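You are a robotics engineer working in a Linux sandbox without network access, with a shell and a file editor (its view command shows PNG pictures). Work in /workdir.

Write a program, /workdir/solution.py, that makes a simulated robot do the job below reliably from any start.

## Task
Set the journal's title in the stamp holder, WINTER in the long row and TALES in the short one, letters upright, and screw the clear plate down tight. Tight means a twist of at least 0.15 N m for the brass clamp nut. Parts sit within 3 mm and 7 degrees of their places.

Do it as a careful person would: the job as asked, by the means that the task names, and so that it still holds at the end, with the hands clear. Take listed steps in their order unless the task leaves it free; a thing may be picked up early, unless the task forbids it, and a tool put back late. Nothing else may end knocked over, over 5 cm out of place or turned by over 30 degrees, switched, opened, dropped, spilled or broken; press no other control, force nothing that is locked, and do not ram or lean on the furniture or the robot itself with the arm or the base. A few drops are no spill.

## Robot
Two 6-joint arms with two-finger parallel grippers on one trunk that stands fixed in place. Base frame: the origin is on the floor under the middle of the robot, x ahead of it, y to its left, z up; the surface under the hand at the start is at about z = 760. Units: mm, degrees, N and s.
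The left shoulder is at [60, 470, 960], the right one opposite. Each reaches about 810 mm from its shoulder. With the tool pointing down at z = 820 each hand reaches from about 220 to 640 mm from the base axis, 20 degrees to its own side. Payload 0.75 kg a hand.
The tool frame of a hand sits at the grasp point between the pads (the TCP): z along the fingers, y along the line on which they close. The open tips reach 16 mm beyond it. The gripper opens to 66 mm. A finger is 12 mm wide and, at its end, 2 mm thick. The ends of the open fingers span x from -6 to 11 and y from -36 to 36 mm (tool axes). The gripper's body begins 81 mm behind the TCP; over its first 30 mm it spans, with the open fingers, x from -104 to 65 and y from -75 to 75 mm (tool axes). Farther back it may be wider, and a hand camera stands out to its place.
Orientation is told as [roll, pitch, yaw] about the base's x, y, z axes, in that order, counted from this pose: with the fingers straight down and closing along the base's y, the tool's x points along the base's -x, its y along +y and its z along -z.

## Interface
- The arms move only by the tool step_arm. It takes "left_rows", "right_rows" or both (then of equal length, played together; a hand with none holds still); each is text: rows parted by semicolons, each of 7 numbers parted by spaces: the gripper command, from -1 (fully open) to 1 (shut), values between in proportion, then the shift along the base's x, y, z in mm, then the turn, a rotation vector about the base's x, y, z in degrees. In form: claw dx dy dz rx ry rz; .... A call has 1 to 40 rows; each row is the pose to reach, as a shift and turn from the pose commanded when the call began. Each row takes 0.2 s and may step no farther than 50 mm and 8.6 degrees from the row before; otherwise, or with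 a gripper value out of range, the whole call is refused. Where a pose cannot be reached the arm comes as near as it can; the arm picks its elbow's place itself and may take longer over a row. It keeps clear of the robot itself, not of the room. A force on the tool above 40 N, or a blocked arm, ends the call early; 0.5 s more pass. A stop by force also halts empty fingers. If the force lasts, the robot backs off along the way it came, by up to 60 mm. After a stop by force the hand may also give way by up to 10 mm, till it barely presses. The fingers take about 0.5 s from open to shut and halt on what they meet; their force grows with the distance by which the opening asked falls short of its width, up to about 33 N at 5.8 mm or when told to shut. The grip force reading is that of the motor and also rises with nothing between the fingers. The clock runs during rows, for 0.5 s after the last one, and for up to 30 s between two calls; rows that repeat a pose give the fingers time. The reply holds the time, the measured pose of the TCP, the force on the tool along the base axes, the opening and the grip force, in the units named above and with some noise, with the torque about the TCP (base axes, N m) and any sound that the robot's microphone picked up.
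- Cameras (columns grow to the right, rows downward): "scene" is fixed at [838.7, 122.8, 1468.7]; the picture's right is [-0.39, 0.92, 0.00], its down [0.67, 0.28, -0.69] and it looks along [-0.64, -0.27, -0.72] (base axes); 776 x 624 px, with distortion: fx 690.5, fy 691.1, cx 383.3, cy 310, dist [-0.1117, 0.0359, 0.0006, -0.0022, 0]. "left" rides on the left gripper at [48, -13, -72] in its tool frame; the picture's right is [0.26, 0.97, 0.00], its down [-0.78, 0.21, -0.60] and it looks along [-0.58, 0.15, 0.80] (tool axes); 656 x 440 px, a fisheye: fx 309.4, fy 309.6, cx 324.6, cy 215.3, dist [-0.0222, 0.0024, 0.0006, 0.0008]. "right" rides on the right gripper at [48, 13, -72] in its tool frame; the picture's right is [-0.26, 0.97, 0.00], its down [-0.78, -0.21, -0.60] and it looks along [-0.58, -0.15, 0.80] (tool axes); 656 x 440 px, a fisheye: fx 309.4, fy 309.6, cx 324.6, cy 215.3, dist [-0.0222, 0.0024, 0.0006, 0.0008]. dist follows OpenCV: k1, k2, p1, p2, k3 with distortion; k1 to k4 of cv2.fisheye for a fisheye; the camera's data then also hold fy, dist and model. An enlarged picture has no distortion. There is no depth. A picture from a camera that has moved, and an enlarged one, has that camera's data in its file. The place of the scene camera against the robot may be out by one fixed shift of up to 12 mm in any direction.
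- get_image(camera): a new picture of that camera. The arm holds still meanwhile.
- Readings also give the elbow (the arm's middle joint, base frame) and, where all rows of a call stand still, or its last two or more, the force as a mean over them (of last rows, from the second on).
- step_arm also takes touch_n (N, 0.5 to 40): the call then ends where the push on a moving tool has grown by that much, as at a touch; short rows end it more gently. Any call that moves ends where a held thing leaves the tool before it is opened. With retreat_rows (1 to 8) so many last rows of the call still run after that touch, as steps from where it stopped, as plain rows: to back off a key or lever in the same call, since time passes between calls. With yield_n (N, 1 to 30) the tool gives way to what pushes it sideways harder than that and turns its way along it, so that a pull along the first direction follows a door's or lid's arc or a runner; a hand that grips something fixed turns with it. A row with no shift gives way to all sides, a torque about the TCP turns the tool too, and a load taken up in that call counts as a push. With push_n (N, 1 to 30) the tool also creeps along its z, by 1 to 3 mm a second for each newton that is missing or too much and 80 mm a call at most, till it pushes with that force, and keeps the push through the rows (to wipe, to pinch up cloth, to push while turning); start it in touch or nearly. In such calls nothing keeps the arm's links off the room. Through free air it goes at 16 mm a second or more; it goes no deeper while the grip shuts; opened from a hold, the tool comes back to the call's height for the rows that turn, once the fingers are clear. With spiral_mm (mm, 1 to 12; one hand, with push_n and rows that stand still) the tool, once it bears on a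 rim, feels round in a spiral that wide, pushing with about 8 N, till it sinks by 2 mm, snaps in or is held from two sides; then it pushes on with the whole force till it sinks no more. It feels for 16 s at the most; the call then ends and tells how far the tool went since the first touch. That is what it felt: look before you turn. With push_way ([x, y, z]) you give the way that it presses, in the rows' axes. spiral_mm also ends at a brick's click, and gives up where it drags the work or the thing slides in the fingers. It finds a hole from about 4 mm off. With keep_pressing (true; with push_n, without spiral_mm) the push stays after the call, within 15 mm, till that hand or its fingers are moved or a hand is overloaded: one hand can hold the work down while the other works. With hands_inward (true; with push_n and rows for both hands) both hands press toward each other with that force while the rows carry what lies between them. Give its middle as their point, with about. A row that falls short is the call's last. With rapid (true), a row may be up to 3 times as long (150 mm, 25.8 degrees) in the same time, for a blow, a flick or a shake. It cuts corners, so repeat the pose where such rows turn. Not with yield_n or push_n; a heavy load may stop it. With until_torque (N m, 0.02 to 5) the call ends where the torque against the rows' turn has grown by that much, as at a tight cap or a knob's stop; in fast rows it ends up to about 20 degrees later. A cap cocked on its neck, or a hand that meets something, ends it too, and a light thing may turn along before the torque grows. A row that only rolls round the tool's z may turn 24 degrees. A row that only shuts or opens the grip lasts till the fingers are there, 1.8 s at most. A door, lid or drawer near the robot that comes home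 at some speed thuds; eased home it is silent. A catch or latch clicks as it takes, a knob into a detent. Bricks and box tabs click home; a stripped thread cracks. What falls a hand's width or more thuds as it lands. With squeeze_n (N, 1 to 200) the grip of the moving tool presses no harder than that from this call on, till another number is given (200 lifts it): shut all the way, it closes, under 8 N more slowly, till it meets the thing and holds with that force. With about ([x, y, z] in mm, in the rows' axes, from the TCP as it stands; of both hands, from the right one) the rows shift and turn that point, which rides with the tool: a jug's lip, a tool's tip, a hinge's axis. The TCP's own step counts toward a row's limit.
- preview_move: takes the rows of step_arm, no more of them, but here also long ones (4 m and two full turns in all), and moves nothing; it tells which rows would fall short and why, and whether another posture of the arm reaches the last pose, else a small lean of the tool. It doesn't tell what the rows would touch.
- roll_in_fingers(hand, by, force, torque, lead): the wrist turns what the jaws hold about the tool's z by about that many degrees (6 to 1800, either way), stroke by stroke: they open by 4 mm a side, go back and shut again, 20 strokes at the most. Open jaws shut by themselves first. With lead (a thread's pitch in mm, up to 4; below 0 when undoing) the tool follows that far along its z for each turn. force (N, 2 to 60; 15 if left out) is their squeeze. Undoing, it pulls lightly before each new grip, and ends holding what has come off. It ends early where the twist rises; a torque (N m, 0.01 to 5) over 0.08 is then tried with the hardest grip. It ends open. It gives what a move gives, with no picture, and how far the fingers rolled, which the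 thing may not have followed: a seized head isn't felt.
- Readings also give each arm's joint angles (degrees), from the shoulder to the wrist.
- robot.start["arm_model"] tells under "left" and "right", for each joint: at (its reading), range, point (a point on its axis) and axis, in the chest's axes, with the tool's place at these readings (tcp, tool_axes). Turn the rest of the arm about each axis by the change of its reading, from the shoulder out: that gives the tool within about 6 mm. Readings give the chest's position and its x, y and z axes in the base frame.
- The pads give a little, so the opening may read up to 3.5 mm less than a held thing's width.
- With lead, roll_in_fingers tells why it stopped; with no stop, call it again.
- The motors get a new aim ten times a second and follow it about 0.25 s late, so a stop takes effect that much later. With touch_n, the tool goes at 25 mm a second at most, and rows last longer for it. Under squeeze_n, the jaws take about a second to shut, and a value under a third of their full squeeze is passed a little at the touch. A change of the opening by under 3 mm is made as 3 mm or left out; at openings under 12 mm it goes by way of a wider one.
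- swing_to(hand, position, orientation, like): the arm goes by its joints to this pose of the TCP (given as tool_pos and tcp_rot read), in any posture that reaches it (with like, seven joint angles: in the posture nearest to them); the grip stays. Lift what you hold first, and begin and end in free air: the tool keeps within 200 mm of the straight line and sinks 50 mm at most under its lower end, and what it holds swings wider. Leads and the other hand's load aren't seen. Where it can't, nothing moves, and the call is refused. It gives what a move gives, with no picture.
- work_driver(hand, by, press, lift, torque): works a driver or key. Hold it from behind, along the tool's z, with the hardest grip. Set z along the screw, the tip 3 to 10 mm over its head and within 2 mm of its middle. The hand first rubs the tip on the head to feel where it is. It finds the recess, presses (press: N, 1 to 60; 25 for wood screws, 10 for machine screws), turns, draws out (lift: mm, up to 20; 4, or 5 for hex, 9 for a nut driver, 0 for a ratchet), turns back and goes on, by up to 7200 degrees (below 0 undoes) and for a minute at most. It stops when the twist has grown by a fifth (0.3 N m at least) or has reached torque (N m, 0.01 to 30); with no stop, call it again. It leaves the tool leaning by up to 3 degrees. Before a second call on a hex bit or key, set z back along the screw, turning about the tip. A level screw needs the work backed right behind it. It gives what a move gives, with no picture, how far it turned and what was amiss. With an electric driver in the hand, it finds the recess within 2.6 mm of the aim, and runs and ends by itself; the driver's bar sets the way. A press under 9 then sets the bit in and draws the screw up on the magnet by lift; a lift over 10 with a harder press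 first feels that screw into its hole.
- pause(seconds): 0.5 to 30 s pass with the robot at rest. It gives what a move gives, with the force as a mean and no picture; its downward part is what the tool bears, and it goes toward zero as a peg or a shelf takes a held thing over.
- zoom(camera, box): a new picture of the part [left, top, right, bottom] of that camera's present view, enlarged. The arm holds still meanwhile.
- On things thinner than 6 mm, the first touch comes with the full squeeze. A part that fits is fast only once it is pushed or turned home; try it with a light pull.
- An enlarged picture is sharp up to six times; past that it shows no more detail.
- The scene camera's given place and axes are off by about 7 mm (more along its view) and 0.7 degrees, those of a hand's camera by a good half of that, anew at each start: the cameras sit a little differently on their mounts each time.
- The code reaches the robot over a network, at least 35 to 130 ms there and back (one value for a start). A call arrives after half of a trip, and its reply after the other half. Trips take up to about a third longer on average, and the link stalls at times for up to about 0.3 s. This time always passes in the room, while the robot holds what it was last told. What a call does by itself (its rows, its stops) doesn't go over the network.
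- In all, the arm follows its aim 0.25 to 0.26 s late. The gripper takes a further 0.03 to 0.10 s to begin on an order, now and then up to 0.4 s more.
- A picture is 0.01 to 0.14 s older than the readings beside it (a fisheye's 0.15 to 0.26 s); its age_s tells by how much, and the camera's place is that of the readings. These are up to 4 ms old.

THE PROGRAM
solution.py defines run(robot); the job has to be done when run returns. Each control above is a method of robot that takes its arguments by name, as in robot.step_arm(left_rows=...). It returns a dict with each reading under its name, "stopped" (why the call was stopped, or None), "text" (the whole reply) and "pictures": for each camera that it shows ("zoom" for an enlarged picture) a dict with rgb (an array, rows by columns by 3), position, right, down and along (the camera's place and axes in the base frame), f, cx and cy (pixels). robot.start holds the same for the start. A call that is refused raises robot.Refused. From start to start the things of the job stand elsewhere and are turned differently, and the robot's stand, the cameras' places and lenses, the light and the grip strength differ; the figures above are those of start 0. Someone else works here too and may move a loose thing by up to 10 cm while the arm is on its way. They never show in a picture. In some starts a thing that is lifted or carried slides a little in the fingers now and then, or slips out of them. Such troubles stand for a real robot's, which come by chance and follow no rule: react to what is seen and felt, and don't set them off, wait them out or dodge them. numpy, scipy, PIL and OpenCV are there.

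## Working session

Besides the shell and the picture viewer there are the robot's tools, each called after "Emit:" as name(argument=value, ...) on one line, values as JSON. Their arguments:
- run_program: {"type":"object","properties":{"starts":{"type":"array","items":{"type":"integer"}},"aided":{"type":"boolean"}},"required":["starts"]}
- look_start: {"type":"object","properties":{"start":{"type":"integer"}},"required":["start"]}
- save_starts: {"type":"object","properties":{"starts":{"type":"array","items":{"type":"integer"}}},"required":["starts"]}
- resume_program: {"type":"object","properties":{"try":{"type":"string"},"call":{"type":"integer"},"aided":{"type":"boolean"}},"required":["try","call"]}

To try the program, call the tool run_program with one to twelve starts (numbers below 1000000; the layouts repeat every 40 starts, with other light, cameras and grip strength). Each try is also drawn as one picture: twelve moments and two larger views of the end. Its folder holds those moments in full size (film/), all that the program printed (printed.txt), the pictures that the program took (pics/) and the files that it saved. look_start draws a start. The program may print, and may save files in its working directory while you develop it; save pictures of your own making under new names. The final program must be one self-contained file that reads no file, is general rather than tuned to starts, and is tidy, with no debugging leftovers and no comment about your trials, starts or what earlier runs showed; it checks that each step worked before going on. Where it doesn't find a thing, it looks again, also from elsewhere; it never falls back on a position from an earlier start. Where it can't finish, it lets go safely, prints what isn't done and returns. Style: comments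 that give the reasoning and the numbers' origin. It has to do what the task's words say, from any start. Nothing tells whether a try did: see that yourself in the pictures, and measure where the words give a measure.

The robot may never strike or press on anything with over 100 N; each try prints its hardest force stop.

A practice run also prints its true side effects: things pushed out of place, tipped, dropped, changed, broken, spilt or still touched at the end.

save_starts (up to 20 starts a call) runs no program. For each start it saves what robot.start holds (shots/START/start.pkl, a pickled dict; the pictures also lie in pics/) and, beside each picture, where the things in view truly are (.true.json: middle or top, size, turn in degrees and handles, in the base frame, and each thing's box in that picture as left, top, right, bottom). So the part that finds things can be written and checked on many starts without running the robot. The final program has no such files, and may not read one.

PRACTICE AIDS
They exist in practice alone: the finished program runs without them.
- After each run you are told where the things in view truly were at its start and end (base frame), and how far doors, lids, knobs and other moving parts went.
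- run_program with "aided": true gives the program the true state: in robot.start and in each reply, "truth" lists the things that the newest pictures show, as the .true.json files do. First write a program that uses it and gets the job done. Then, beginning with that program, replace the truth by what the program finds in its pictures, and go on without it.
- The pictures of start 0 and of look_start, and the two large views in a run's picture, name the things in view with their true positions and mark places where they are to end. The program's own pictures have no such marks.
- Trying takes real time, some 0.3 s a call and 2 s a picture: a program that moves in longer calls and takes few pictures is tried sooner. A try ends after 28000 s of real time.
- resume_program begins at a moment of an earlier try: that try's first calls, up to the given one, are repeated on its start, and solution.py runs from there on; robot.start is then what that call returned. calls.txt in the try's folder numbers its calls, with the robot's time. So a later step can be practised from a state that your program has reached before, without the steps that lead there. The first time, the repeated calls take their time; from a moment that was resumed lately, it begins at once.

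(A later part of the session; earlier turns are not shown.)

View /workdir/dev/p.png

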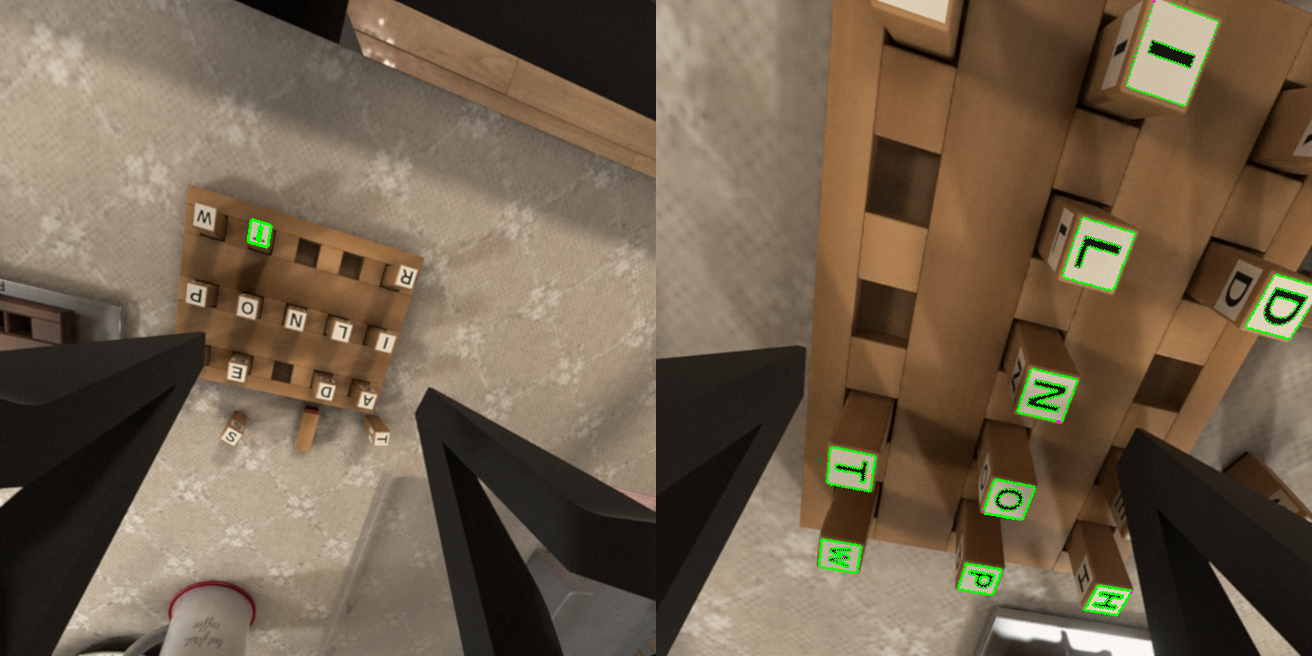

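```bash
cd /workdir; ls dev runs; wc -l dev/*.py
```

```text
dev:
base.py
glyph.pkl
hold.pkl
lab.py
m0.png
m1.png
m2.png
m3.png
mont.py
p.png
p1.png
patch.pkl
plot.py
survey.py
t_bundle.py
t_glyph0.py
t_glyph1.py
t_holder.py
t_lab.py
util.py
vis.py

runs:
002_start1
004_start0
005_start0
006_start0
006_start1
006_start2
007_start0
008_start0
008_start1
008_start10
008_start21
008_start3
008_start7
   56 dev/base.py
   70 dev/lab.py
   13 dev/mont.py
   19 dev/plot.py
   14 dev/survey.py
   47 dev/t_bundle.py
   26 dev/t_glyph0.py
   19 dev/t_glyph1.py
   31 dev/t_holder.py
   22 dev/t_lab.py
   12 dev/util.py
  103 dev/vis.py
  432 total
```

```bash
cd /workdir; cat dev/base.py dev/vis.py dev/lab.py dev/util.py dev/mont.py
```

```text
import numpy as np, time, pickle, os, sys
from scipy.spatial.transform import Rotation as Rot
R0=np.diag([-1.,1,-1])
def rpy(a): return Rot.from_euler('xyz',a,degrees=True).as_matrix()@R0
def rv(R): return np.degrees(Rot.from_matrix(R).as_rotvec())
def Rv(v): return Rot.from_rotvec(np.radians(v)).as_matrix()
np.set_printoptions(precision=2,suppress=True,linewidth=200)
class Arm:
    def __init__(s,robot,side):
        s.r=robot;s.side=side;s.read(robot.start);s.cp=s.p.copy();s.cR=s.R.copy();s.g=-1
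    def read(s,r):
        s.last=r;s.p=np.array(r[s.side+'_tool_pos']);s.R=rpy(r[s.side+'_tcp_rot']);s.q=np.array(r[s.side+'_joint angles']);s.F=np.array(r[s.side+'_ft_force']);s.w=r[s.side+'_gripper_width'];s.T=np.array(r[s.side+'_torque'])
    def rows(s,poses,**kw):
        t=';'.join(' '.join('%.3f'%x for x in [s.g,*(p-s.cp),*rv(R@s.cR.T)]) for p,R in poses)
        r=s.r.step_arm(**{s.side+'_rows':t},**kw);s.read(r);s.cp,s.cR=poses[-1][0].copy(),poses[-1][1].copy();return r
    def line(s,p,R,step=30,hold=1):
        p=np.array(p,float);d=rv(R@s.cR.T);n=int(max(1,np.ceil(np.linalg.norm(p-s.cp)/step),np.ceil(np.linalg.norm(d)/8)))
        return [(s.cp+(p-s.cp)*k/n,Rv(d*k/n)@s.cR) for k in range(1,n+1)]+[(p,R)]*hold
    def go(s,p,R,step=30,hold=1,**kw): return s.rows(s.line(p,R,step,hold),**kw)
    def show(s,tag=''):
        print(tag,'t',s.last['time'],'cmd',s.cp,'p-cmd',s.p-s.cp,'rot err',rv(s.R@s.cR.T),'F',s.F,'q',s.q[[0,1,3,4,5,6]],s.last['stopped'] or '')
class Kin:
    def __init__(s,start,side):
        m=start['arm_model'][side];k=[0,1,3,4,5,6]
        s.o=np.array(start['chest position']).round()
        s.at=np.array(m['at'])[k];s.pt=np.array(m['point'])[k]+s.o;ax=np.array(m['axis'])[k];s.ax=ax/np.linalg.norm(ax,axis=1)[:,None]
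        s.p0=np.array(m['tcp'])+s.o;s.R0=Rot.from_matrix(np.array(m['tool_axes']).T).as_matrix()
    def fk(s,q,jac=False):
        R=np.eye(3);t=np.zeros(3);A=[];P=[]
        for i in range(6):
            A.append(R@s.ax[i]);P.append(R@s.pt[i]+t)
            Ri=Rv(s.ax[i]*(q[i]-s.at[i]));t=R@(s.pt[i]-Ri@s.pt[i])+t;R=R@Ri
        p=R@s.p0+t;R=R@s.R0
        if not jac: return p,R
        A=np.array(A);return p,R,np.vstack([np.cross(A,p-np.array(P)).T*np.pi/180,A.T])
    def ik(s,p,R,q):
        q=np.array(q,float)
        for i in range(40):
            p1,R1,J=s.fk(q,True);e=np.r_[p-p1,rv(R@R1.T)]
            if abs(e).max()<1e-4:break
            d=np.linalg.lstsq(J,e,rcond=None)[0];q+=d*min(1,20/abs(d).max())
        return q
import cv2
def project(pic,P):
    d=np.asarray(P,float)-pic['position'];x,y,z=d@pic['right'],d@pic['down'],d@pic['along']
    m=pic.get('model')
    if m=='fisheye':
        r=np.hypot(x,y)+1e-9;t=np.arctan2(r,z);k=pic['dist'];s=t*(1+k[0]*t**2+k[1]*t**4+k[2]*t**6+k[3]*t**8)/r;u,v=x*s,y*s
    elif m=='radial':
        u,v=x/z,y/z;k=pic['dist'];r2=u*u+v*v;s=1+k[0]*r2+k[1]*r2*r2+k[4]*r2**3
        u,v=u*s+2*k[2]*u*v+k[3]*(r2+2*u*u),v*s+k[2]*(r2+2*v*v)+2*k[3]*u*v
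    else: u,v=x/z,y/z
    return np.stack([pic['cx']+pic['f']*u,pic['cy']+pic.get('fy',pic['f'])*v],-1)
def swing(a,P,o):
    a.read(a.r.swing_to(hand=a.side,position=list(map(float,P)),orientation=list(map(float,o))));a.cp,a.cR=np.array(P,float),rpy(o)
def torpy(R): return Rot.from_matrix(R@R0).as_euler('xyz',degrees=True)
import cv2
import numpy as np
from scipy.spatial.transform import Rotation
def turn(v): return Rotation.from_rotvec(np.radians(v)).as_matrix()
def turn_of(R): return np.degrees(Rotation.from_matrix(R).as_rotvec())
def pose(p=(0,0,0),R=np.eye(3)):
    T=np.eye(4);T[:3,:3]=R;T[:3,3]=p;return T
def flat(x,y,z,yaw): return pose((x,y,z),turn((0,0,yaw)))
def inv(T): return pose(-T[:3,:3].T@T[:3,3],T[:3,:3].T)
def at(T,P): return np.asarray(P,float)@T[:3,:3].T+T[:3,3]
def unit(v): return v/np.linalg.norm(v,axis=-1,keepdims=True)
def box(x,y,z): return np.array([(a,b,c) for a in x for b in y for c in z],float)
LIGHT,WARM,RED=0,1,2
class View:
    def __init__(s,pic):
        s.rgb=pic['rgb'];s.f=pic['f'];s.c=np.array([pic['cx'],pic['cy']])
        R=Rotation.from_matrix(np.array([pic['right'],pic['down'],pic['along']]).T).as_matrix()
        s.read=pose(pic['position'],R)
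        r,g,b=cv2.split(cv2.GaussianBlur(s.rgb.astype(np.float32),(0,0),.8)+12)
        s.chan=[(r+g+b)/3,np.log(r/b),np.log(r/g)]
        s.hidden=np.zeros(r.shape,np.uint8)
    def pix(s,P): return s.c+s.f*P[...,:2]/np.maximum(P[...,2:],1)
    def ray(s,uv):
        uv=(np.asarray(uv,float)-s.c)/s.f;return np.concatenate([uv,np.ones_like(uv[...,:1])],-1)
    def sample(s,im,uv,border=0):
        sh=uv.shape[:-1];m=uv.reshape(-1,sh[-1],2).astype(np.float32)
        return cv2.remap(im,m,None,cv2.INTER_LINEAR,borderMode=cv2.BORDER_CONSTANT,borderValue=border).reshape(sh+im.shape[2:])
    def mask(s,hulls,grow=0):
        m=np.zeros_like(s.hidden)
        for P in hulls:
            h=cv2.convexHull(np.clip(s.pix(P)*16,-2e5,2e5).round().astype(np.int32))
            cv2.fillConvexPoly(m,h,1,cv2.LINE_8,4)
        return cv2.dilate(m,np.ones((2*grow+1,)*2,np.uint8)) if grow else m
def line(a,b,up,chan,step=1.5,trim=1.):
    """rows: point, tangent, the side on which the channel is higher, channel"""
    a,b=np.array(a,float),np.array(b,float);L=np.linalg.norm(b-a);d=(b-a)/L
    n=max(1,int((L-2*trim)/step)+1);t=np.linspace(trim,L-trim,n) if n>1 else np.array([L/2])
    return np.c_[a+t[:,None]*d,np.tile(np.r_[d,up,chan],(n,1))]
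def outline(v,T,parts,chan,sign=1,step=1.5):
    rows=[]
    for P in parts:
        C=at(T,P);h=cv2.convexHull(v.pix(C).astype(np.float32),returnPoints=False)[:,0]
        eye=inv(T)[:3,3]
        for i,j in zip(h,np.roll(h,1)):
            if np.linalg.norm(P[i]-P[j])<2.5: continue
            n=unit(np.cross(P[i]-eye,P[j]-eye));n*=np.sign(n@(P.mean(0)-eye))
            rows.append(line(P[i],P[j],n*sign,chan,step))
    E=np.vstack(rows)
    if len(parts)>1:
        m=v.mask([at(T,P) for P in parts]).astype(np.float32)
        uv,n=place(v,T,E);E=E[v.sample(m,(uv-3*sign*n)[None])[0]<.5]
    return E
def place(v,T,E):
    P=at(T,E[:,:3]);uv=v.pix(P);t=unit(v.pix(P+.1*E[:,3:6]@T[:3,:3].T)-uv+1e-12);n=t[:,::-1]*(1,-1)
    s=np.sum((v.pix(P+.1*E[:,6:9]@T[:3,:3].T)-uv)*n,1);return uv,n*np.where(s<0,-1,1)[:,None]
def profiles(v,T,E,reach,hidden):
    uv,n=place(v,T,E);k=np.arange(-reach-1,reach+2);t=n[:,::-1]*(1,-1)
    g=uv[:,None,None]+n[:,None,None]*k[None,None,:,None]+t[:,None,None]*np.array([-1.5,0,1.5])[None,:,None,None]
    pr=np.zeros((len(E),len(k)),np.float32)
    for c in np.unique(E[:,9]).astype(int):
        i=E[:,9]==c;pr[i]=v.sample(v.chan[c],g[i].reshape(i.sum(),-1,2)).reshape(-1,3,len(k)).mean(1)
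    d=pr[:,2:]-pr[:,:-2];lit=E[:,9]==LIGHT;d[lit]/=cv2.blur(pr,(21,1))[lit].mean(1)[:,None]+1;free=~E[:,6:9].any(1);d[free]=abs(d[free])
    bad=v.sample(hidden.astype(np.float32),g[:,1],1)>0;bad=cv2.dilate(bad.astype(np.uint8),np.ones((1,5),np.uint8))[:,1:-1]>0
    d[bad]=0;return uv,n,d,~bad[:,reach]&(at(T,E[:,:3])[:,2]>15)
def find_edges(v,T,E,reach,hidden,floor=.04):
    uv,n,d,seen=profiles(v,T,E,reach+1,hidden);k=np.arange(-reach,reach+1)
    mid=d[:,1:-1];peak=(mid>=d[:,:-2])&(mid>d[:,2:])&(d[:,:-2]!=0)&(d[:,2:]!=0)
    i=np.argmax(np.sqrt(np.maximum(mid,0))*peak*np.exp(-.7*(k/reach)**2),1);r=np.arange(len(E))
    a,b,c=d[r,i],d[r,i+1],d[r,i+2];ok=seen&peak[r,i]&(b>floor)
    off=k[i]+.5*(a-c)/np.minimum(a-2*b+c,-1e-6)
    return uv+n*off[:,None],n,ok*np.minimum(1,b/(4*floor)),seen
def fit(v,T,model,slack,reaches=(10,6,4,3),hidden=None,prior=None,centre=(0,0,0)):
    """slack: sigmas (mm x3, deg x3) in the object's axes"""
    hidden=v.hidden if hidden is None else hidden;T0=T if prior is None else prior;C=pose(centre);W=1/np.array(slack,float)
    for reach in reaches:
        E=model(T);to,n,w,seen=find_edges(v,T,E,reach,hidden)
        for it in range(4):
            P=at(T,E[:,:3]);r=np.sum((to-v.pix(P))*n,1)
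            g=np.c_[n,-np.sum(n*P[:,:2],1)/P[:,2]]*v.f/P[:,2:]@T[:3,:3]
            J=np.c_[g,np.cross(E[:,:3]-centre,g)*np.pi/180]
            s=max(.7,reach/(2+it));k=w/(1+(r/s)**2)**2*.5
            D=inv(T@C)@T0@C;e=np.r_[D[:3,3],turn_of(D[:3,:3])]
            H=J.T@(J*k[:,None])+np.diag(W**2);x=np.linalg.solve(H,J.T@(k*r)+W**2*e)
            T=T@C@pose(x[:3],turn(x[3:]))@inv(C)
    good=(w>0)&(abs(r)<1.5)
    return T,dict(share=good.sum()/max(1,seen.sum()),count=int(good.sum()),H=H,E=E,good=good,seen=seen,to=to,n=n,w=w,r=r)
def draw(v,T,info,im=None,s=1):
    im=cv2.resize(np.ascontiguousarray(v.rgb[...,::-1]),None,fx=s,fy=s) if im is None else im
    uv=v.pix(at(T,info['E'][:,:3]))
    for p,g,se in zip(uv,info['good'],info['seen']):
        if se: cv2.circle(im,tuple((((p+.5)*s-.5)*8).round().astype(int).tolist()),8,(0,255,0) if g else (255,0,255),-1,8,3)
    return im
def holder_geom(g):
    bx,by,h1,h2,pitch,px,py,ry,c1,c2,zx,zy=g
    def rail(y0,y1,a,b): return np.array([(x,y,z) for x in(-bx,bx) for y,z in((y0,6),(y1,6),(y0,h2-a),(y1,h2-b),(y0+a,h2),(y1-b,h2))])
    parts=[rail(-by,-ry-py,c2,c1),rail(-ry+py,ry-py,c1,c1),rail(ry+py,by,c1,c2),box((-bx,bx),(-by+1,by-1),(6,h1))]
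    rows=[]
    for y,n in((ry,6),(-ry,5)):
        for x in (np.arange(n)-(n-1)/2)*pitch:
            for s in(-1,1):
                rows.append(line((x+s*px,y-py,zx),(x+s*px,y+py,zx),(s,0,0),LIGHT,trim=2))
                rows.append(line((x-px,y+s*py,zy),(x+px,y+s*py,zy),(0,s,0),LIGHT,trim=2))
    return parts,np.vstack(rows)
from vis import *
GLYPHS={
'A':'-40,-41 -24,-41 -17,-20 16,-20 24,-41 40,-41 9,41 -10,41|-13,-7 12,-7 0,30',
'D':'-35,41 -35,-41 0,-41 14,-38 24,-32 33,-21 38,-2 36,14 30,27 21,35 10,40|-19,28 2,28 13,24 20,14 22,1 20,-12 14,-22 4,-28 -19,-28',
'E':'-31,41 -31,-41 34,-41 34,-28 -15,-28 -15,-6 28,-6 28,7 -15,7 -15,28 31,28 31,41',
'H':'-34,41 -34,-41 -18,-41 -18,-6 18,-6 18,-41 34,-41 34,41 18,41 18,8 -18,8 -18,41',
'I':'-9,41 -9,-41 8,-41 8,41',
'L':'-28,41 -28,-41 32,-41 32,-28 -12,-28 -12,41',
'N':'-35,41 -35,-41 -21,-41 -21,22 15,-41 34,-41 34,41 20,41 20,-22 -16,41',
'O':'0,40 -16,37 -29,29 -37,16 -39,0 -36,-17 -28,-30 -16,-37 0,-40 15,-37 28,-29 36,-16 39,0 36,16 28,29 15,37|0,28 12,25 20,15 23,0 20,-15 12,-25 0,-28 -13,-25 -21,-15 -24,0 -21,15 -13,25',
'P':'-32,41 -32,-41 -16,-41 -16,-12 7,-12 20,-8 30,-1 35,14 32,28 23,37 8,41|-16,28 5,28 14,26 18,15 15,5 6,1 -16,1',
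'R':'-35,41 -35,-41 -20,-41 -20,-10 2,-10 19,-41 37,-41 17,-7 29,1 35,16 31,31 21,38 8,41|-20,28 6,28 15,25 19,16 16,7 7,3 -20,3',
'S':'-24,35 -30,28 -32,16 -29,7 -19,0 13,-9 18,-15 17,-24 6,-30 -11,-28 -20,-18 -35,-20 -27,-34 -11,-41 10,-41 22,-36 30,-29 34,-18 30,-5 20,3 -12,12 -17,19 -12,28 0,30 10,28 16,20 31,23 25,35 12,41 -8,41',
'T':'-35,41 -35,28 -9,28 -9,-41 8,-41 8,28 34,28 34,41',
'W':'-41,30 -26,-31 -12,-31 0,16 11,-31 25,-31 41,30 30,30 18,-17 6,30 -6,30 -19,-17 -30,30'}
LABEL=6.
def loops(k): return [np.array([p.split(',') for p in l.split()],float)*LABEL/60 for l in GLYPHS[k].split('|')]
def label_edges(k):
    rows=[];sq=LABEL*np.array([(-1,-1),(1,-1),(1,1),(-1,1.)])
    for i,L in enumerate([sq]+loops(k)):
        s=np.sign(cv2.contourArea(L.astype(np.float32),True))*(-1 if i==1 else 1)
        for a,b in zip(L,np.roll(L,-1,0)):
            d=b-a;rows.append(line((*a,0),(*b,0),s*unit(np.array([-d[1],d[0],0])),LIGHT,.6,.5))
    return np.vstack(rows)
def label_picture(k):
    im=np.full((320,320),.45,np.float32);h=round(LABEL*16);im[160-h:160+h,160-h:160+h]=1
    return cv2.fillPoly(im,[((L*(16,-16)+159.5)*16).round().astype(np.int32) for L in loops(k)],0,cv2.LINE_8,4)
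EDGES={k:label_edges(k) for k in GLYPHS}
PICTURES={k:cv2.GaussianBlur(label_picture(k),(0,0),4) for k in GLYPHS}
def grid(half,n):
    t=np.linspace(-half,half,n);return np.stack(np.broadcast_arrays(t[None],-t[:,None],0*t[None]),-1)
def drawn(k,P): return cv2.remap(PICTURES[k],(P[...,:2]*(16,-16)+159.5).astype(np.float32),None,cv2.INTER_LINEAR)
def normed(a):
    a=a.reshape(*a.shape[:-2],-1);a=a-a.mean(-1,keepdims=True);return a/(np.linalg.norm(a,axis=-1,keepdims=True)+1e-9)
def moments(P): c=P.mean(0);return c,np.sqrt(np.mean(np.sum((P-c)**2,1)))
def bank():
    rows=[];keys=[];G=grid(6.6,28)
    for k in GLYPHS:
        c,r=moments(grid(5,101)[drawn(k,grid(5,101))<.5])
        for a in range(0,360,6): rows.append(drawn(k,c+G@turn((0,0,a))*r/3.2));keys.append((k,a,c,r))
    return normed(np.array(rows)),keys
BANK,KEYS=bank()
def likeness(v,T,k):
    G=grid(6.6,34);uv=v.pix(at(T,G));ok=v.sample(v.hidden,uv,1)==0
    if ok.mean()<.6: return 0.
    return float(normed(v.sample(v.chan[LIGHT],uv)[ok][None])@normed(drawn(k,G)[ok][None]))
def read_labels(v,plane,tilt=2.):
    """plane: pose in the camera frame of the plane on which labels are expected"""
    eye=inv(plane)[:3,3];px=v.f/abs(eye[2]);L=v.chan[LIGHT];k=int(px*3.5)|1
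    paper=cv2.morphologyEx(L,cv2.MORPH_CLOSE,cv2.getStructuringElement(cv2.MORPH_ELLIPSE,(k,k)))
    ink=((L<.62*paper)&(paper>.45*np.percentile(L,95))&(v.hidden==0)).astype(np.uint8)
    n,ids,st,_=cv2.connectedComponentsWithStats(ink);found=[]
    for i in range(1,n):
        x,y,w,h,A=st[i]
        if A<20 or max(w,h)>px*30: continue
        uv=np.argwhere(ids[y:y+h,x:x+w]==i)[:,::-1]+(x,y);d=v.ray(uv)@plane[:3,:3]
        if (d[:,2]>-.2).any(): continue
        c,r=moments(eye-d*(eye[2]/d[:,2:]))
        if not 1.6<r<4.8: continue
        sc=BANK@normed(v.sample(L,v.pix(at(plane,c+grid(6.6,28)*r/3.2))));best=None;tried=set()
        for j in np.argsort(-sc)[:12]:
            name,a,c0,r0=KEYS[j]
            if sc[j]<max(.55,sc.max()-.08) or any(name==t and abs((a-b+180)%360-180)<20 for t,b in tried): continue
            tried.add((name,a));T=plane@pose(eye+(c-eye)*r0/r,turn((0,0,a)))@pose(-c0)
            reach=max(2,round(v.f/T[2,3]*.7))
            T,info=fit(v,T,lambda T:EDGES[name],(10,10,20,tilt,tilt,20),(reach,reach,2))
            s=likeness(v,T,name)
            if best is None or s>best[0]: best=s,name,T,info
        if best and best[0]>.7: found.append(best)
    return found
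import json,cv2,numpy as np,sys,pickle,glob
sys.path.insert(0,'/workdir/dev')
np.set_printoptions(precision=2,suppress=True,linewidth=200)
def load(f):
    f=f.replace('.png','');d=json.load(open(f+'.json'))
    d={k:(np.array(v,float) if isinstance(v,list) else v) for k,v in d.items()};d['rgb']=cv2.imread(f+'.png')[...,::-1].copy();return d
def crop(im,box,s,out=None,step=20):
    x0,y0,x1,y1=box;c=cv2.resize(np.ascontiguousarray(im[y0:y1,x0:x1,::-1]),None,fx=s,fy=s,interpolation=cv2.INTER_CUBIC)
    for x in range(-(-x0//step)*step,x1,step): X=int((x-x0+.5)*s);cv2.line(c,(X,0),(X,8),(255,0,255));cv2.putText(c,str(x),(X-10,20),0,.35,(255,0,255))
    for y in range(-(-y0//step)*step,y1,step): Y=int((y-y0+.5)*s);cv2.line(c,(0,Y),(8,Y),(255,0,255));cv2.putText(c,str(y),(10,Y+4),0,.35,(255,0,255))
    if out: cv2.imwrite(out,c)
    return c
import sys,cv2,numpy as np,os
def mont(files,n,size,out='/workdir/dev/p.png'):
    ims=[]
    for f in files:
        im=cv2.imread(f) if isinstance(f,str) else f
        s=size/max(im.shape[:2]);im=cv2.resize(im,None,fx=s,fy=s,interpolation=cv2.INTER_AREA if s<1 else cv2.INTER_CUBIC)
        if isinstance(f,str): cv2.putText(im,os.path.basename(f)[:-4],(3,14),0,.5,(255,0,255),1)
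        ims.append(im)
    h=max(i.shape[0] for i in ims);w=max(i.shape[1] for i in ims)
    ims=[cv2.copyMakeBorder(i,0,h-i.shape[0],0,w-i.shape[1],0) for i in ims]
    while len(ims)%n: ims.append(ims[0]*0)
    cv2.imwrite(out,np.vstack([np.hstack(ims[i:i+n]) for i in range(0,len(ims),n)]))
if __name__=='__main__': mont(sys.argv[3:],int(sys.argv[1]),int(sys.argv[2]))
```

View /workdir/start0/pics/000_scene.png

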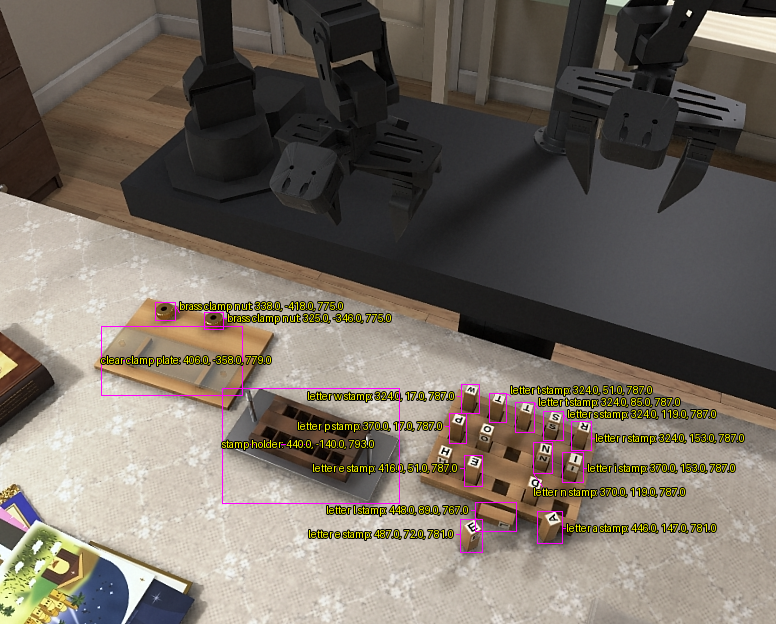

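```bash
cd /workdir; cat solution.py; cat dev/t_holder.py dev/t_lab.py; ls runs/008_start0/pics | head -50; python3 dev/mont.py 4 330 runs/008_start0/pics/0{01,02,03,05,11,12,13,14,15,16,18,20}_zoom.png
```

```text
import numpy as np, time, pickle, os, sys
from scipy.spatial.transform import Rotation as Rot
R0=np.diag([-1.,1,-1])
def rpy(a): return Rot.from_euler('xyz',a,degrees=True).as_matrix()@R0
def rv(R): return np.degrees(Rot.from_matrix(R).as_rotvec())
def Rv(v): return Rot.from_rotvec(np.radians(v)).as_matrix()
np.set_printoptions(precision=2,suppress=True,linewidth=200)
class Arm:
    def __init__(s,robot,side):
        s.r=robot;s.side=side;s.read(robot.start);s.cp=s.p.copy();s.cR=s.R.copy();s.g=-1
    def read(s,r):
        s.last=r;s.p=np.array(r[s.side+'_tool_pos']);s.R=rpy(r[s.side+'_tcp_rot']);s.q=np.array(r[s.side+'_joint angles']);s.F=np.array(r[s.side+'_ft_force']);s.w=r[s.side+'_gripper_width'];s.T=np.array(r[s.side+'_torque'])
    def rows(s,poses,**kw):
        t=';'.join(' '.join('%.3f'%x for x in [s.g,*(p-s.cp),*rv(R@s.cR.T)]) for p,R in poses)
        r=s.r.step_arm(**{s.side+'_rows':t},**kw);s.read(r);s.cp,s.cR=poses[-1][0].copy(),poses[-1][1].copy();return r
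    def line(s,p,R,step=30,hold=1):
        p=np.array(p,float);d=rv(R@s.cR.T);n=int(max(1,np.ceil(np.linalg.norm(p-s.cp)/step),np.ceil(np.linalg.norm(d)/8)))
        return [(s.cp+(p-s.cp)*k/n,Rv(d*k/n)@s.cR) for k in range(1,n+1)]+[(p,R)]*hold
    def go(s,p,R,step=30,hold=1,**kw): return s.rows(s.line(p,R,step,hold),**kw)
    def show(s,tag=''):
        print(tag,'t',s.last['time'],'cmd',s.cp,'p-cmd',s.p-s.cp,'rot err',rv(s.R@s.cR.T),'F',s.F,'q',s.q[[0,1,3,4,5,6]],s.last['stopped'] or '')
class Kin:
    def __init__(s,start,side):
        m=start['arm_model'][side];k=[0,1,3,4,5,6]
        s.o=np.array(start['chest position']).round()
        s.at=np.array(m['at'])[k];s.pt=np.array(m['point'])[k]+s.o;ax=np.array(m['axis'])[k];s.ax=ax/np.linalg.norm(ax,axis=1)[:,None]
        s.p0=np.array(m['tcp'])+s.o;s.R0=Rot.from_matrix(np.array(m['tool_axes']).T).as_matrix()
    def fk(s,q,jac=False):
        R=np.eye(3);t=np.zeros(3);A=[];P=[]
        for i in range(6):
            A.append(R@s.ax[i]);P.append(R@s.pt[i]+t)
            Ri=Rv(s.ax[i]*(q[i]-s.at[i]));t=R@(s.pt[i]-Ri@s.pt[i])+t;R=R@Ri
        p=R@s.p0+t;R=R@s.R0
        if not jac: return p,R
        A=np.array(A);return p,R,np.vstack([np.cross(A,p-np.array(P)).T*np.pi/180,A.T])
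    def ik(s,p,R,q):
        q=np.array(q,float)
        for i in range(40):
            p1,R1,J=s.fk(q,True);e=np.r_[p-p1,rv(R@R1.T)]
            if abs(e).max()<1e-4:break
            d=np.linalg.lstsq(J,e,rcond=None)[0];q+=d*min(1,20/abs(d).max())
        return q
import cv2
def project(pic,P):
    d=np.asarray(P,float)-pic['position'];x,y,z=d@pic['right'],d@pic['down'],d@pic['along']
    m=pic.get('model')
    if m=='fisheye':
        r=np.hypot(x,y)+1e-9;t=np.arctan2(r,z);k=pic['dist'];s=t*(1+k[0]*t**2+k[1]*t**4+k[2]*t**6+k[3]*t**8)/r;u,v=x*s,y*s
    elif m=='radial':
        u,v=x/z,y/z;k=pic['dist'];r2=u*u+v*v;s=1+k[0]*r2+k[1]*r2*r2+k[4]*r2**3
        u,v=u*s+2*k[2]*u*v+k[3]*(r2+2*u*u),v*s+k[2]*(r2+2*v*v)+2*k[3]*u*v
    else: u,v=x/z,y/z
    return np.stack([pic['cx']+pic['f']*u,pic['cy']+pic.get('fy',pic['f'])*v],-1)
def swing(a,P,o):
    a.read(a.r.swing_to(hand=a.side,position=list(map(float,P)),orientation=list(map(float,o))));a.cp,a.cR=np.array(P,float),rpy(o)
def torpy(R): return Rot.from_matrix(R@R0).as_euler('xyz',degrees=True)
def run(robot):
    l=Arm(robot,'left');a=Arm(robot,'right');log=[]
    tr=robot.start['truth']
    H=[t for t in tr if t['name']=='stamp holder']
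    d=[t for t in tr if t['name']=='letter s stamp' or t['name']=='letter d stamp']
    pl=[t for t in tr if 'plate' in t['name']][0]
    hy={-475:-240,-425:-190,-375:-140,-325:-90}[min([-475,-425,-375,-325],key=lambda v:abs(v-pl['centre'][1]))]
    H=np.array([440,hy,0.])
    def shot(arm,box,tag):
        r=robot.pause(seconds=.5);arm.read(r)
        z=robot.zoom(camera=arm.side,box=box);log.append(dict(tag=tag,side=arm.side,pic=z['pictures']['zoom'],read={k:v for k,v in r.items() if k not in('pictures','truth')},truth=z.get('truth')))
    B=[178,0,478,300]
    swing(l,[300,300,1000],[0,0,0])
    for P,o in (([0,0,930],[0,0,0]),([0,0,930],[0,0,90]),([17,30,860],[0,0,90]),([-17,0,850],[0,0,90]),([0,0,900],[0,0,-90]),([0,20,900],[0,0,-45]),([-40,0,900],[0,15,0]),([30,0,900],[0,-10,30]),([0,30,900],[15,0,90]),([-20,0,880],[0,0,135])):
        swing(a,H+P,o);shot(a,B,'holder')
    swing(a,H+[-130,-50,900],[0,0,0])
    for w in (66,40,20):
        a.g=1-2*w/66;a.go(a.cp,a.cR,hold=4);shot(a,[178,30,478,330],'fingers')
    a.g=-1;a.go(a.cp,a.cR,hold=4)
    swing(a,H+[-20,-235,950],[0,10,0]);shot(a,[128,0,528,330],'board')
    swing(a,H+[-50,-235,900],[0,0,90]);shot(a,[128,0,528,330],'board')
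    swing(a,H+[-100,-200,1000],[0,0,0])
    swing(l,H+[-60,225,980],[0,15,0]);shot(l,[128,0,528,330],'rack');shot(l,[208,0,448,200],'rack')
    swing(l,H+[-60,225,930],[0,0,0]);shot(l,B,'rack')
    swing(l,H+[-90,225,860],[0,0,-90]);shot(l,B,'rack')
    swing(l,H+[-90,225,860],[0,0,90]);shot(l,B,'rack')
    swing(l,H+[-130,60,950],[0,0,-60]);shot(l,B,'holder')
    swing(l,H+[-100,400,900],[0,0,0])
    for w in (66,40,20):
        l.g=1-2*w/66;l.go(l.cp,l.cR,hold=4);shot(l,[178,30,478,330],'fingers')
    pickle.dump(dict(log=log,H=H,start={k:v for k,v in robot.start.items() if k!='pictures'}),open('log.pkl','wb'))
from util import *;from vis import *;from mont import mont
g=[62.2,34.86,23.8,24.4,17.37,7.82,7.47,18.39,1,3.4,22.66,21.7]
parts,rim=holder_geom(g)
def coarse(v,T):
    # block = largest dark warm blob on the plane of its top
    m=((v.chan[WARM]>.35)&(v.chan[LIGHT]<np.percentile(v.chan[LIGHT],85)-.4)).astype(np.uint8)
    best=None
    E=np.vstack([outline(v,T,parts,WARM,step=3),rim[::2]]);uv,n=place(v,T,E)
    G=[[cv2.Sobel(cv2.GaussianBlur(c,(0,0),2.5),cv2.CV_32F,*d) for d in((1,0),(0,1))] for c in (np.log(v.chan[0]),v.chan[1])]
    for a in range(-8,9,2):
      Ta=T@flat(0,0,0,a);uv,n=place(v,Ta,E);sh=np.mgrid[-90:91:4,-90:91:4].reshape(2,-1).T;sc=np.zeros(len(sh))
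      for c in(0,1):
        i=E[:,9]==c;p=uv[i][None]+sh[:,None];sc+=np.clip(v.sample(G[c][0],p)*n[i,0]+v.sample(G[c][1],p)*n[i,1],-.25,.25).sum(1)
      k=sc.argmax()
      if best is None or sc[k]>best[0]: best=sc[k],Ta,sh[k]
    _,Ta,sh=best;P=at(Ta,(0,0,24));d=v.ray(v.pix(P)+sh);Q=d*np.linalg.norm(P)/np.linalg.norm(d)
    return pose(Q-P)@Ta
if __name__=='__main__':
  ims=[];out=[]
  for s,hy in((0,-140),(1,-140),(3,-240),(7,-140),(10,-140),(21,-240)):
    fs=sorted(glob.glob(f'/workdir/runs/008_start{s}/pics/*zoom.png'))[:10]
    for k,f in enumerate(fs):
        v=View(load(f));H=flat(440,hy,760,-90);T0=inv(v.read)@H
        v.hidden=cv2.dilate(cv2.morphologyEx(((v.chan[WARM]<.25)&(v.chan[LIGHT]<81)).astype(np.uint8),cv2.MORPH_OPEN,np.ones((41,41),np.uint8)),np.ones((7,7),np.uint8))
        T=coarse(v,T0)
        T,info=fit(v,T,lambda T:np.vstack([outline(v,T,parts,WARM),rim]),[10]*3+[5]*3,(14,10,8,6,4,3,3),centre=(0,0,24))
        D=H@inv(T)@inv(v.read);cam=(H@inv(T))[:3,3]
        print(s,k,'%.2f'%info['share'],info['count'],'cam shift',cam-v.read[:3,3],'rot',turn_of(D[:3,:3])) if s in(0,1) or info['share']<.6 else 0
        out.append((s,k,f,T,H))
        if k in(2,6): ims.append(draw(v,T,info))
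  pickle.dump(out,open('/workdir/dev/hold.pkl','wb'));mont(ims[:6],3,500)
from util import *;from lab import *;from mont import mont
import time
ims=[]
for s in(0,1,7,10):
  for k,f in enumerate(sorted(glob.glob(f'/workdir/runs/008_start{s}/pics/*zoom.png'))[15:20]):
    v=View(load(f));t=time.time();F=read_labels(v,inv(v.read)@pose((0,0,805)),4)
    print(s,k,'%.1fs'%(time.time()-t),' '.join('%s%.2f/%.0f'%(n,sc,at(v.read,T[:3,3])[2]) for sc,n,T,i in sorted(F,key=lambda x:x[1])))
    im=None
    for sc,n,T,i in F: im=draw(v,T,i,im)
    if s==7 and k in(0,3): ims.append(im)
mont(ims,2,656)
from scipy.optimize import least_squares
v=View(load('../runs/004_start0/pics/001_zoom'));F=read_labels(v,inv(v.read)@pose((0,0,815)),1)
tr=[(t['name'][7].upper(),np.array(t['centre'])+(0,0,21)) for t in json.load(open('../shots/0/pics/000_scene.true.json'))['things'] if t['name'].startswith('letter') and not t['tilt']]+[('H',np.array([416,17,808.])),('O',np.array([370,51,808.])),('D',np.array([416,119,808.]))]
P=[];U=[];Z=[]
for sc,n,T,i in F:
    c=[(np.linalg.norm(v.pix(at(inv(v.read),p))-v.pix(T[:3,3])),p) for m,p in tr if m==n]
    if c and sc>.85:
        d,p=min(c,key=lambda x:x[0])
        if p[2]>805 and n!='N': P.append(p);U.append(v.pix(T[:3,3]));Z.append(T[2,3])
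cam=lambda x:pose(v.read[:3,3]+x[3:],turn(x[:3])@v.read[:3,:3])
s=least_squares(lambda x:np.r_[(v.pix(at(inv(cam(x)),P))-U).ravel()*3,x[:3]/.7,x[3:]/10],np.zeros(6));print(len(P),s.x,abs(s.fun[:-6]).max()/3,'label scale',np.mean(at(inv(cam(s.x)),P)[:,2]/Z))
000_left.json
000_left.png
000_right.json
000_right.png
000_scene.json
000_scene.png
004_zoom.json
004_zoom.png
008_zoom.json
008_zoom.png
011_zoom.json
011_zoom.png
015_zoom.json
015_zoom.png
018_zoom.json
018_zoom.png
022_zoom.json
022_zoom.png
025_zoom.json
025_zoom.png
029_zoom.json
029_zoom.png
032_zoom.json
032_zoom.png
036_zoom.json
036_zoom.png
041_zoom.json
041_zoom.png
044_zoom.json
044_zoom.png
048_zoom.json
048_zoom.png
053_zoom.json
053_zoom.png
056_zoom.json
056_zoom.png
061_zoom.json
061_zoom.png
063_zoom.json
063_zoom.png
067_zoom.json
067_zoom.png
070_zoom.json
070_zoom.png
074_zoom.json
074_zoom.png[ WARN:0@0.006] global loadsave.cpp:275 findDecoder imread_('runs/008_start0/pics/001_zoom.png'): can't open/read file: check file path/integrity
Traceback (most recent call last):
  File "/workdir/dev/mont.py", line 13, in <module>
    if __name__=='__main__': mont(sys.argv[3:],int(sys.argv[1]),int(sys.argv[2]))
                             ~~~~^^^^^^^^^^^^^^^^^^^^^^^^^^^^^^^^^^^^^^^^^^^^^^^^
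  File "/workdir/dev/mont.py", line 6, in mont
    s=size/max(im.shape[:2]);im=cv2.resize(im,None,fx=s,fy=s,interpolation=cv2.INTER_AREA if s<1 else cv2.INTER_CUBIC)
               ^^^^^^^^
AttributeError: 'NoneType' object has no attribute 'shape'
```

```bash
cd /workdir; python3 dev/mont.py 4 380 runs/008_start0/pics/0{04,11,41,44,48,53,56,70}_zoom.png
```

```text
(no output)
```

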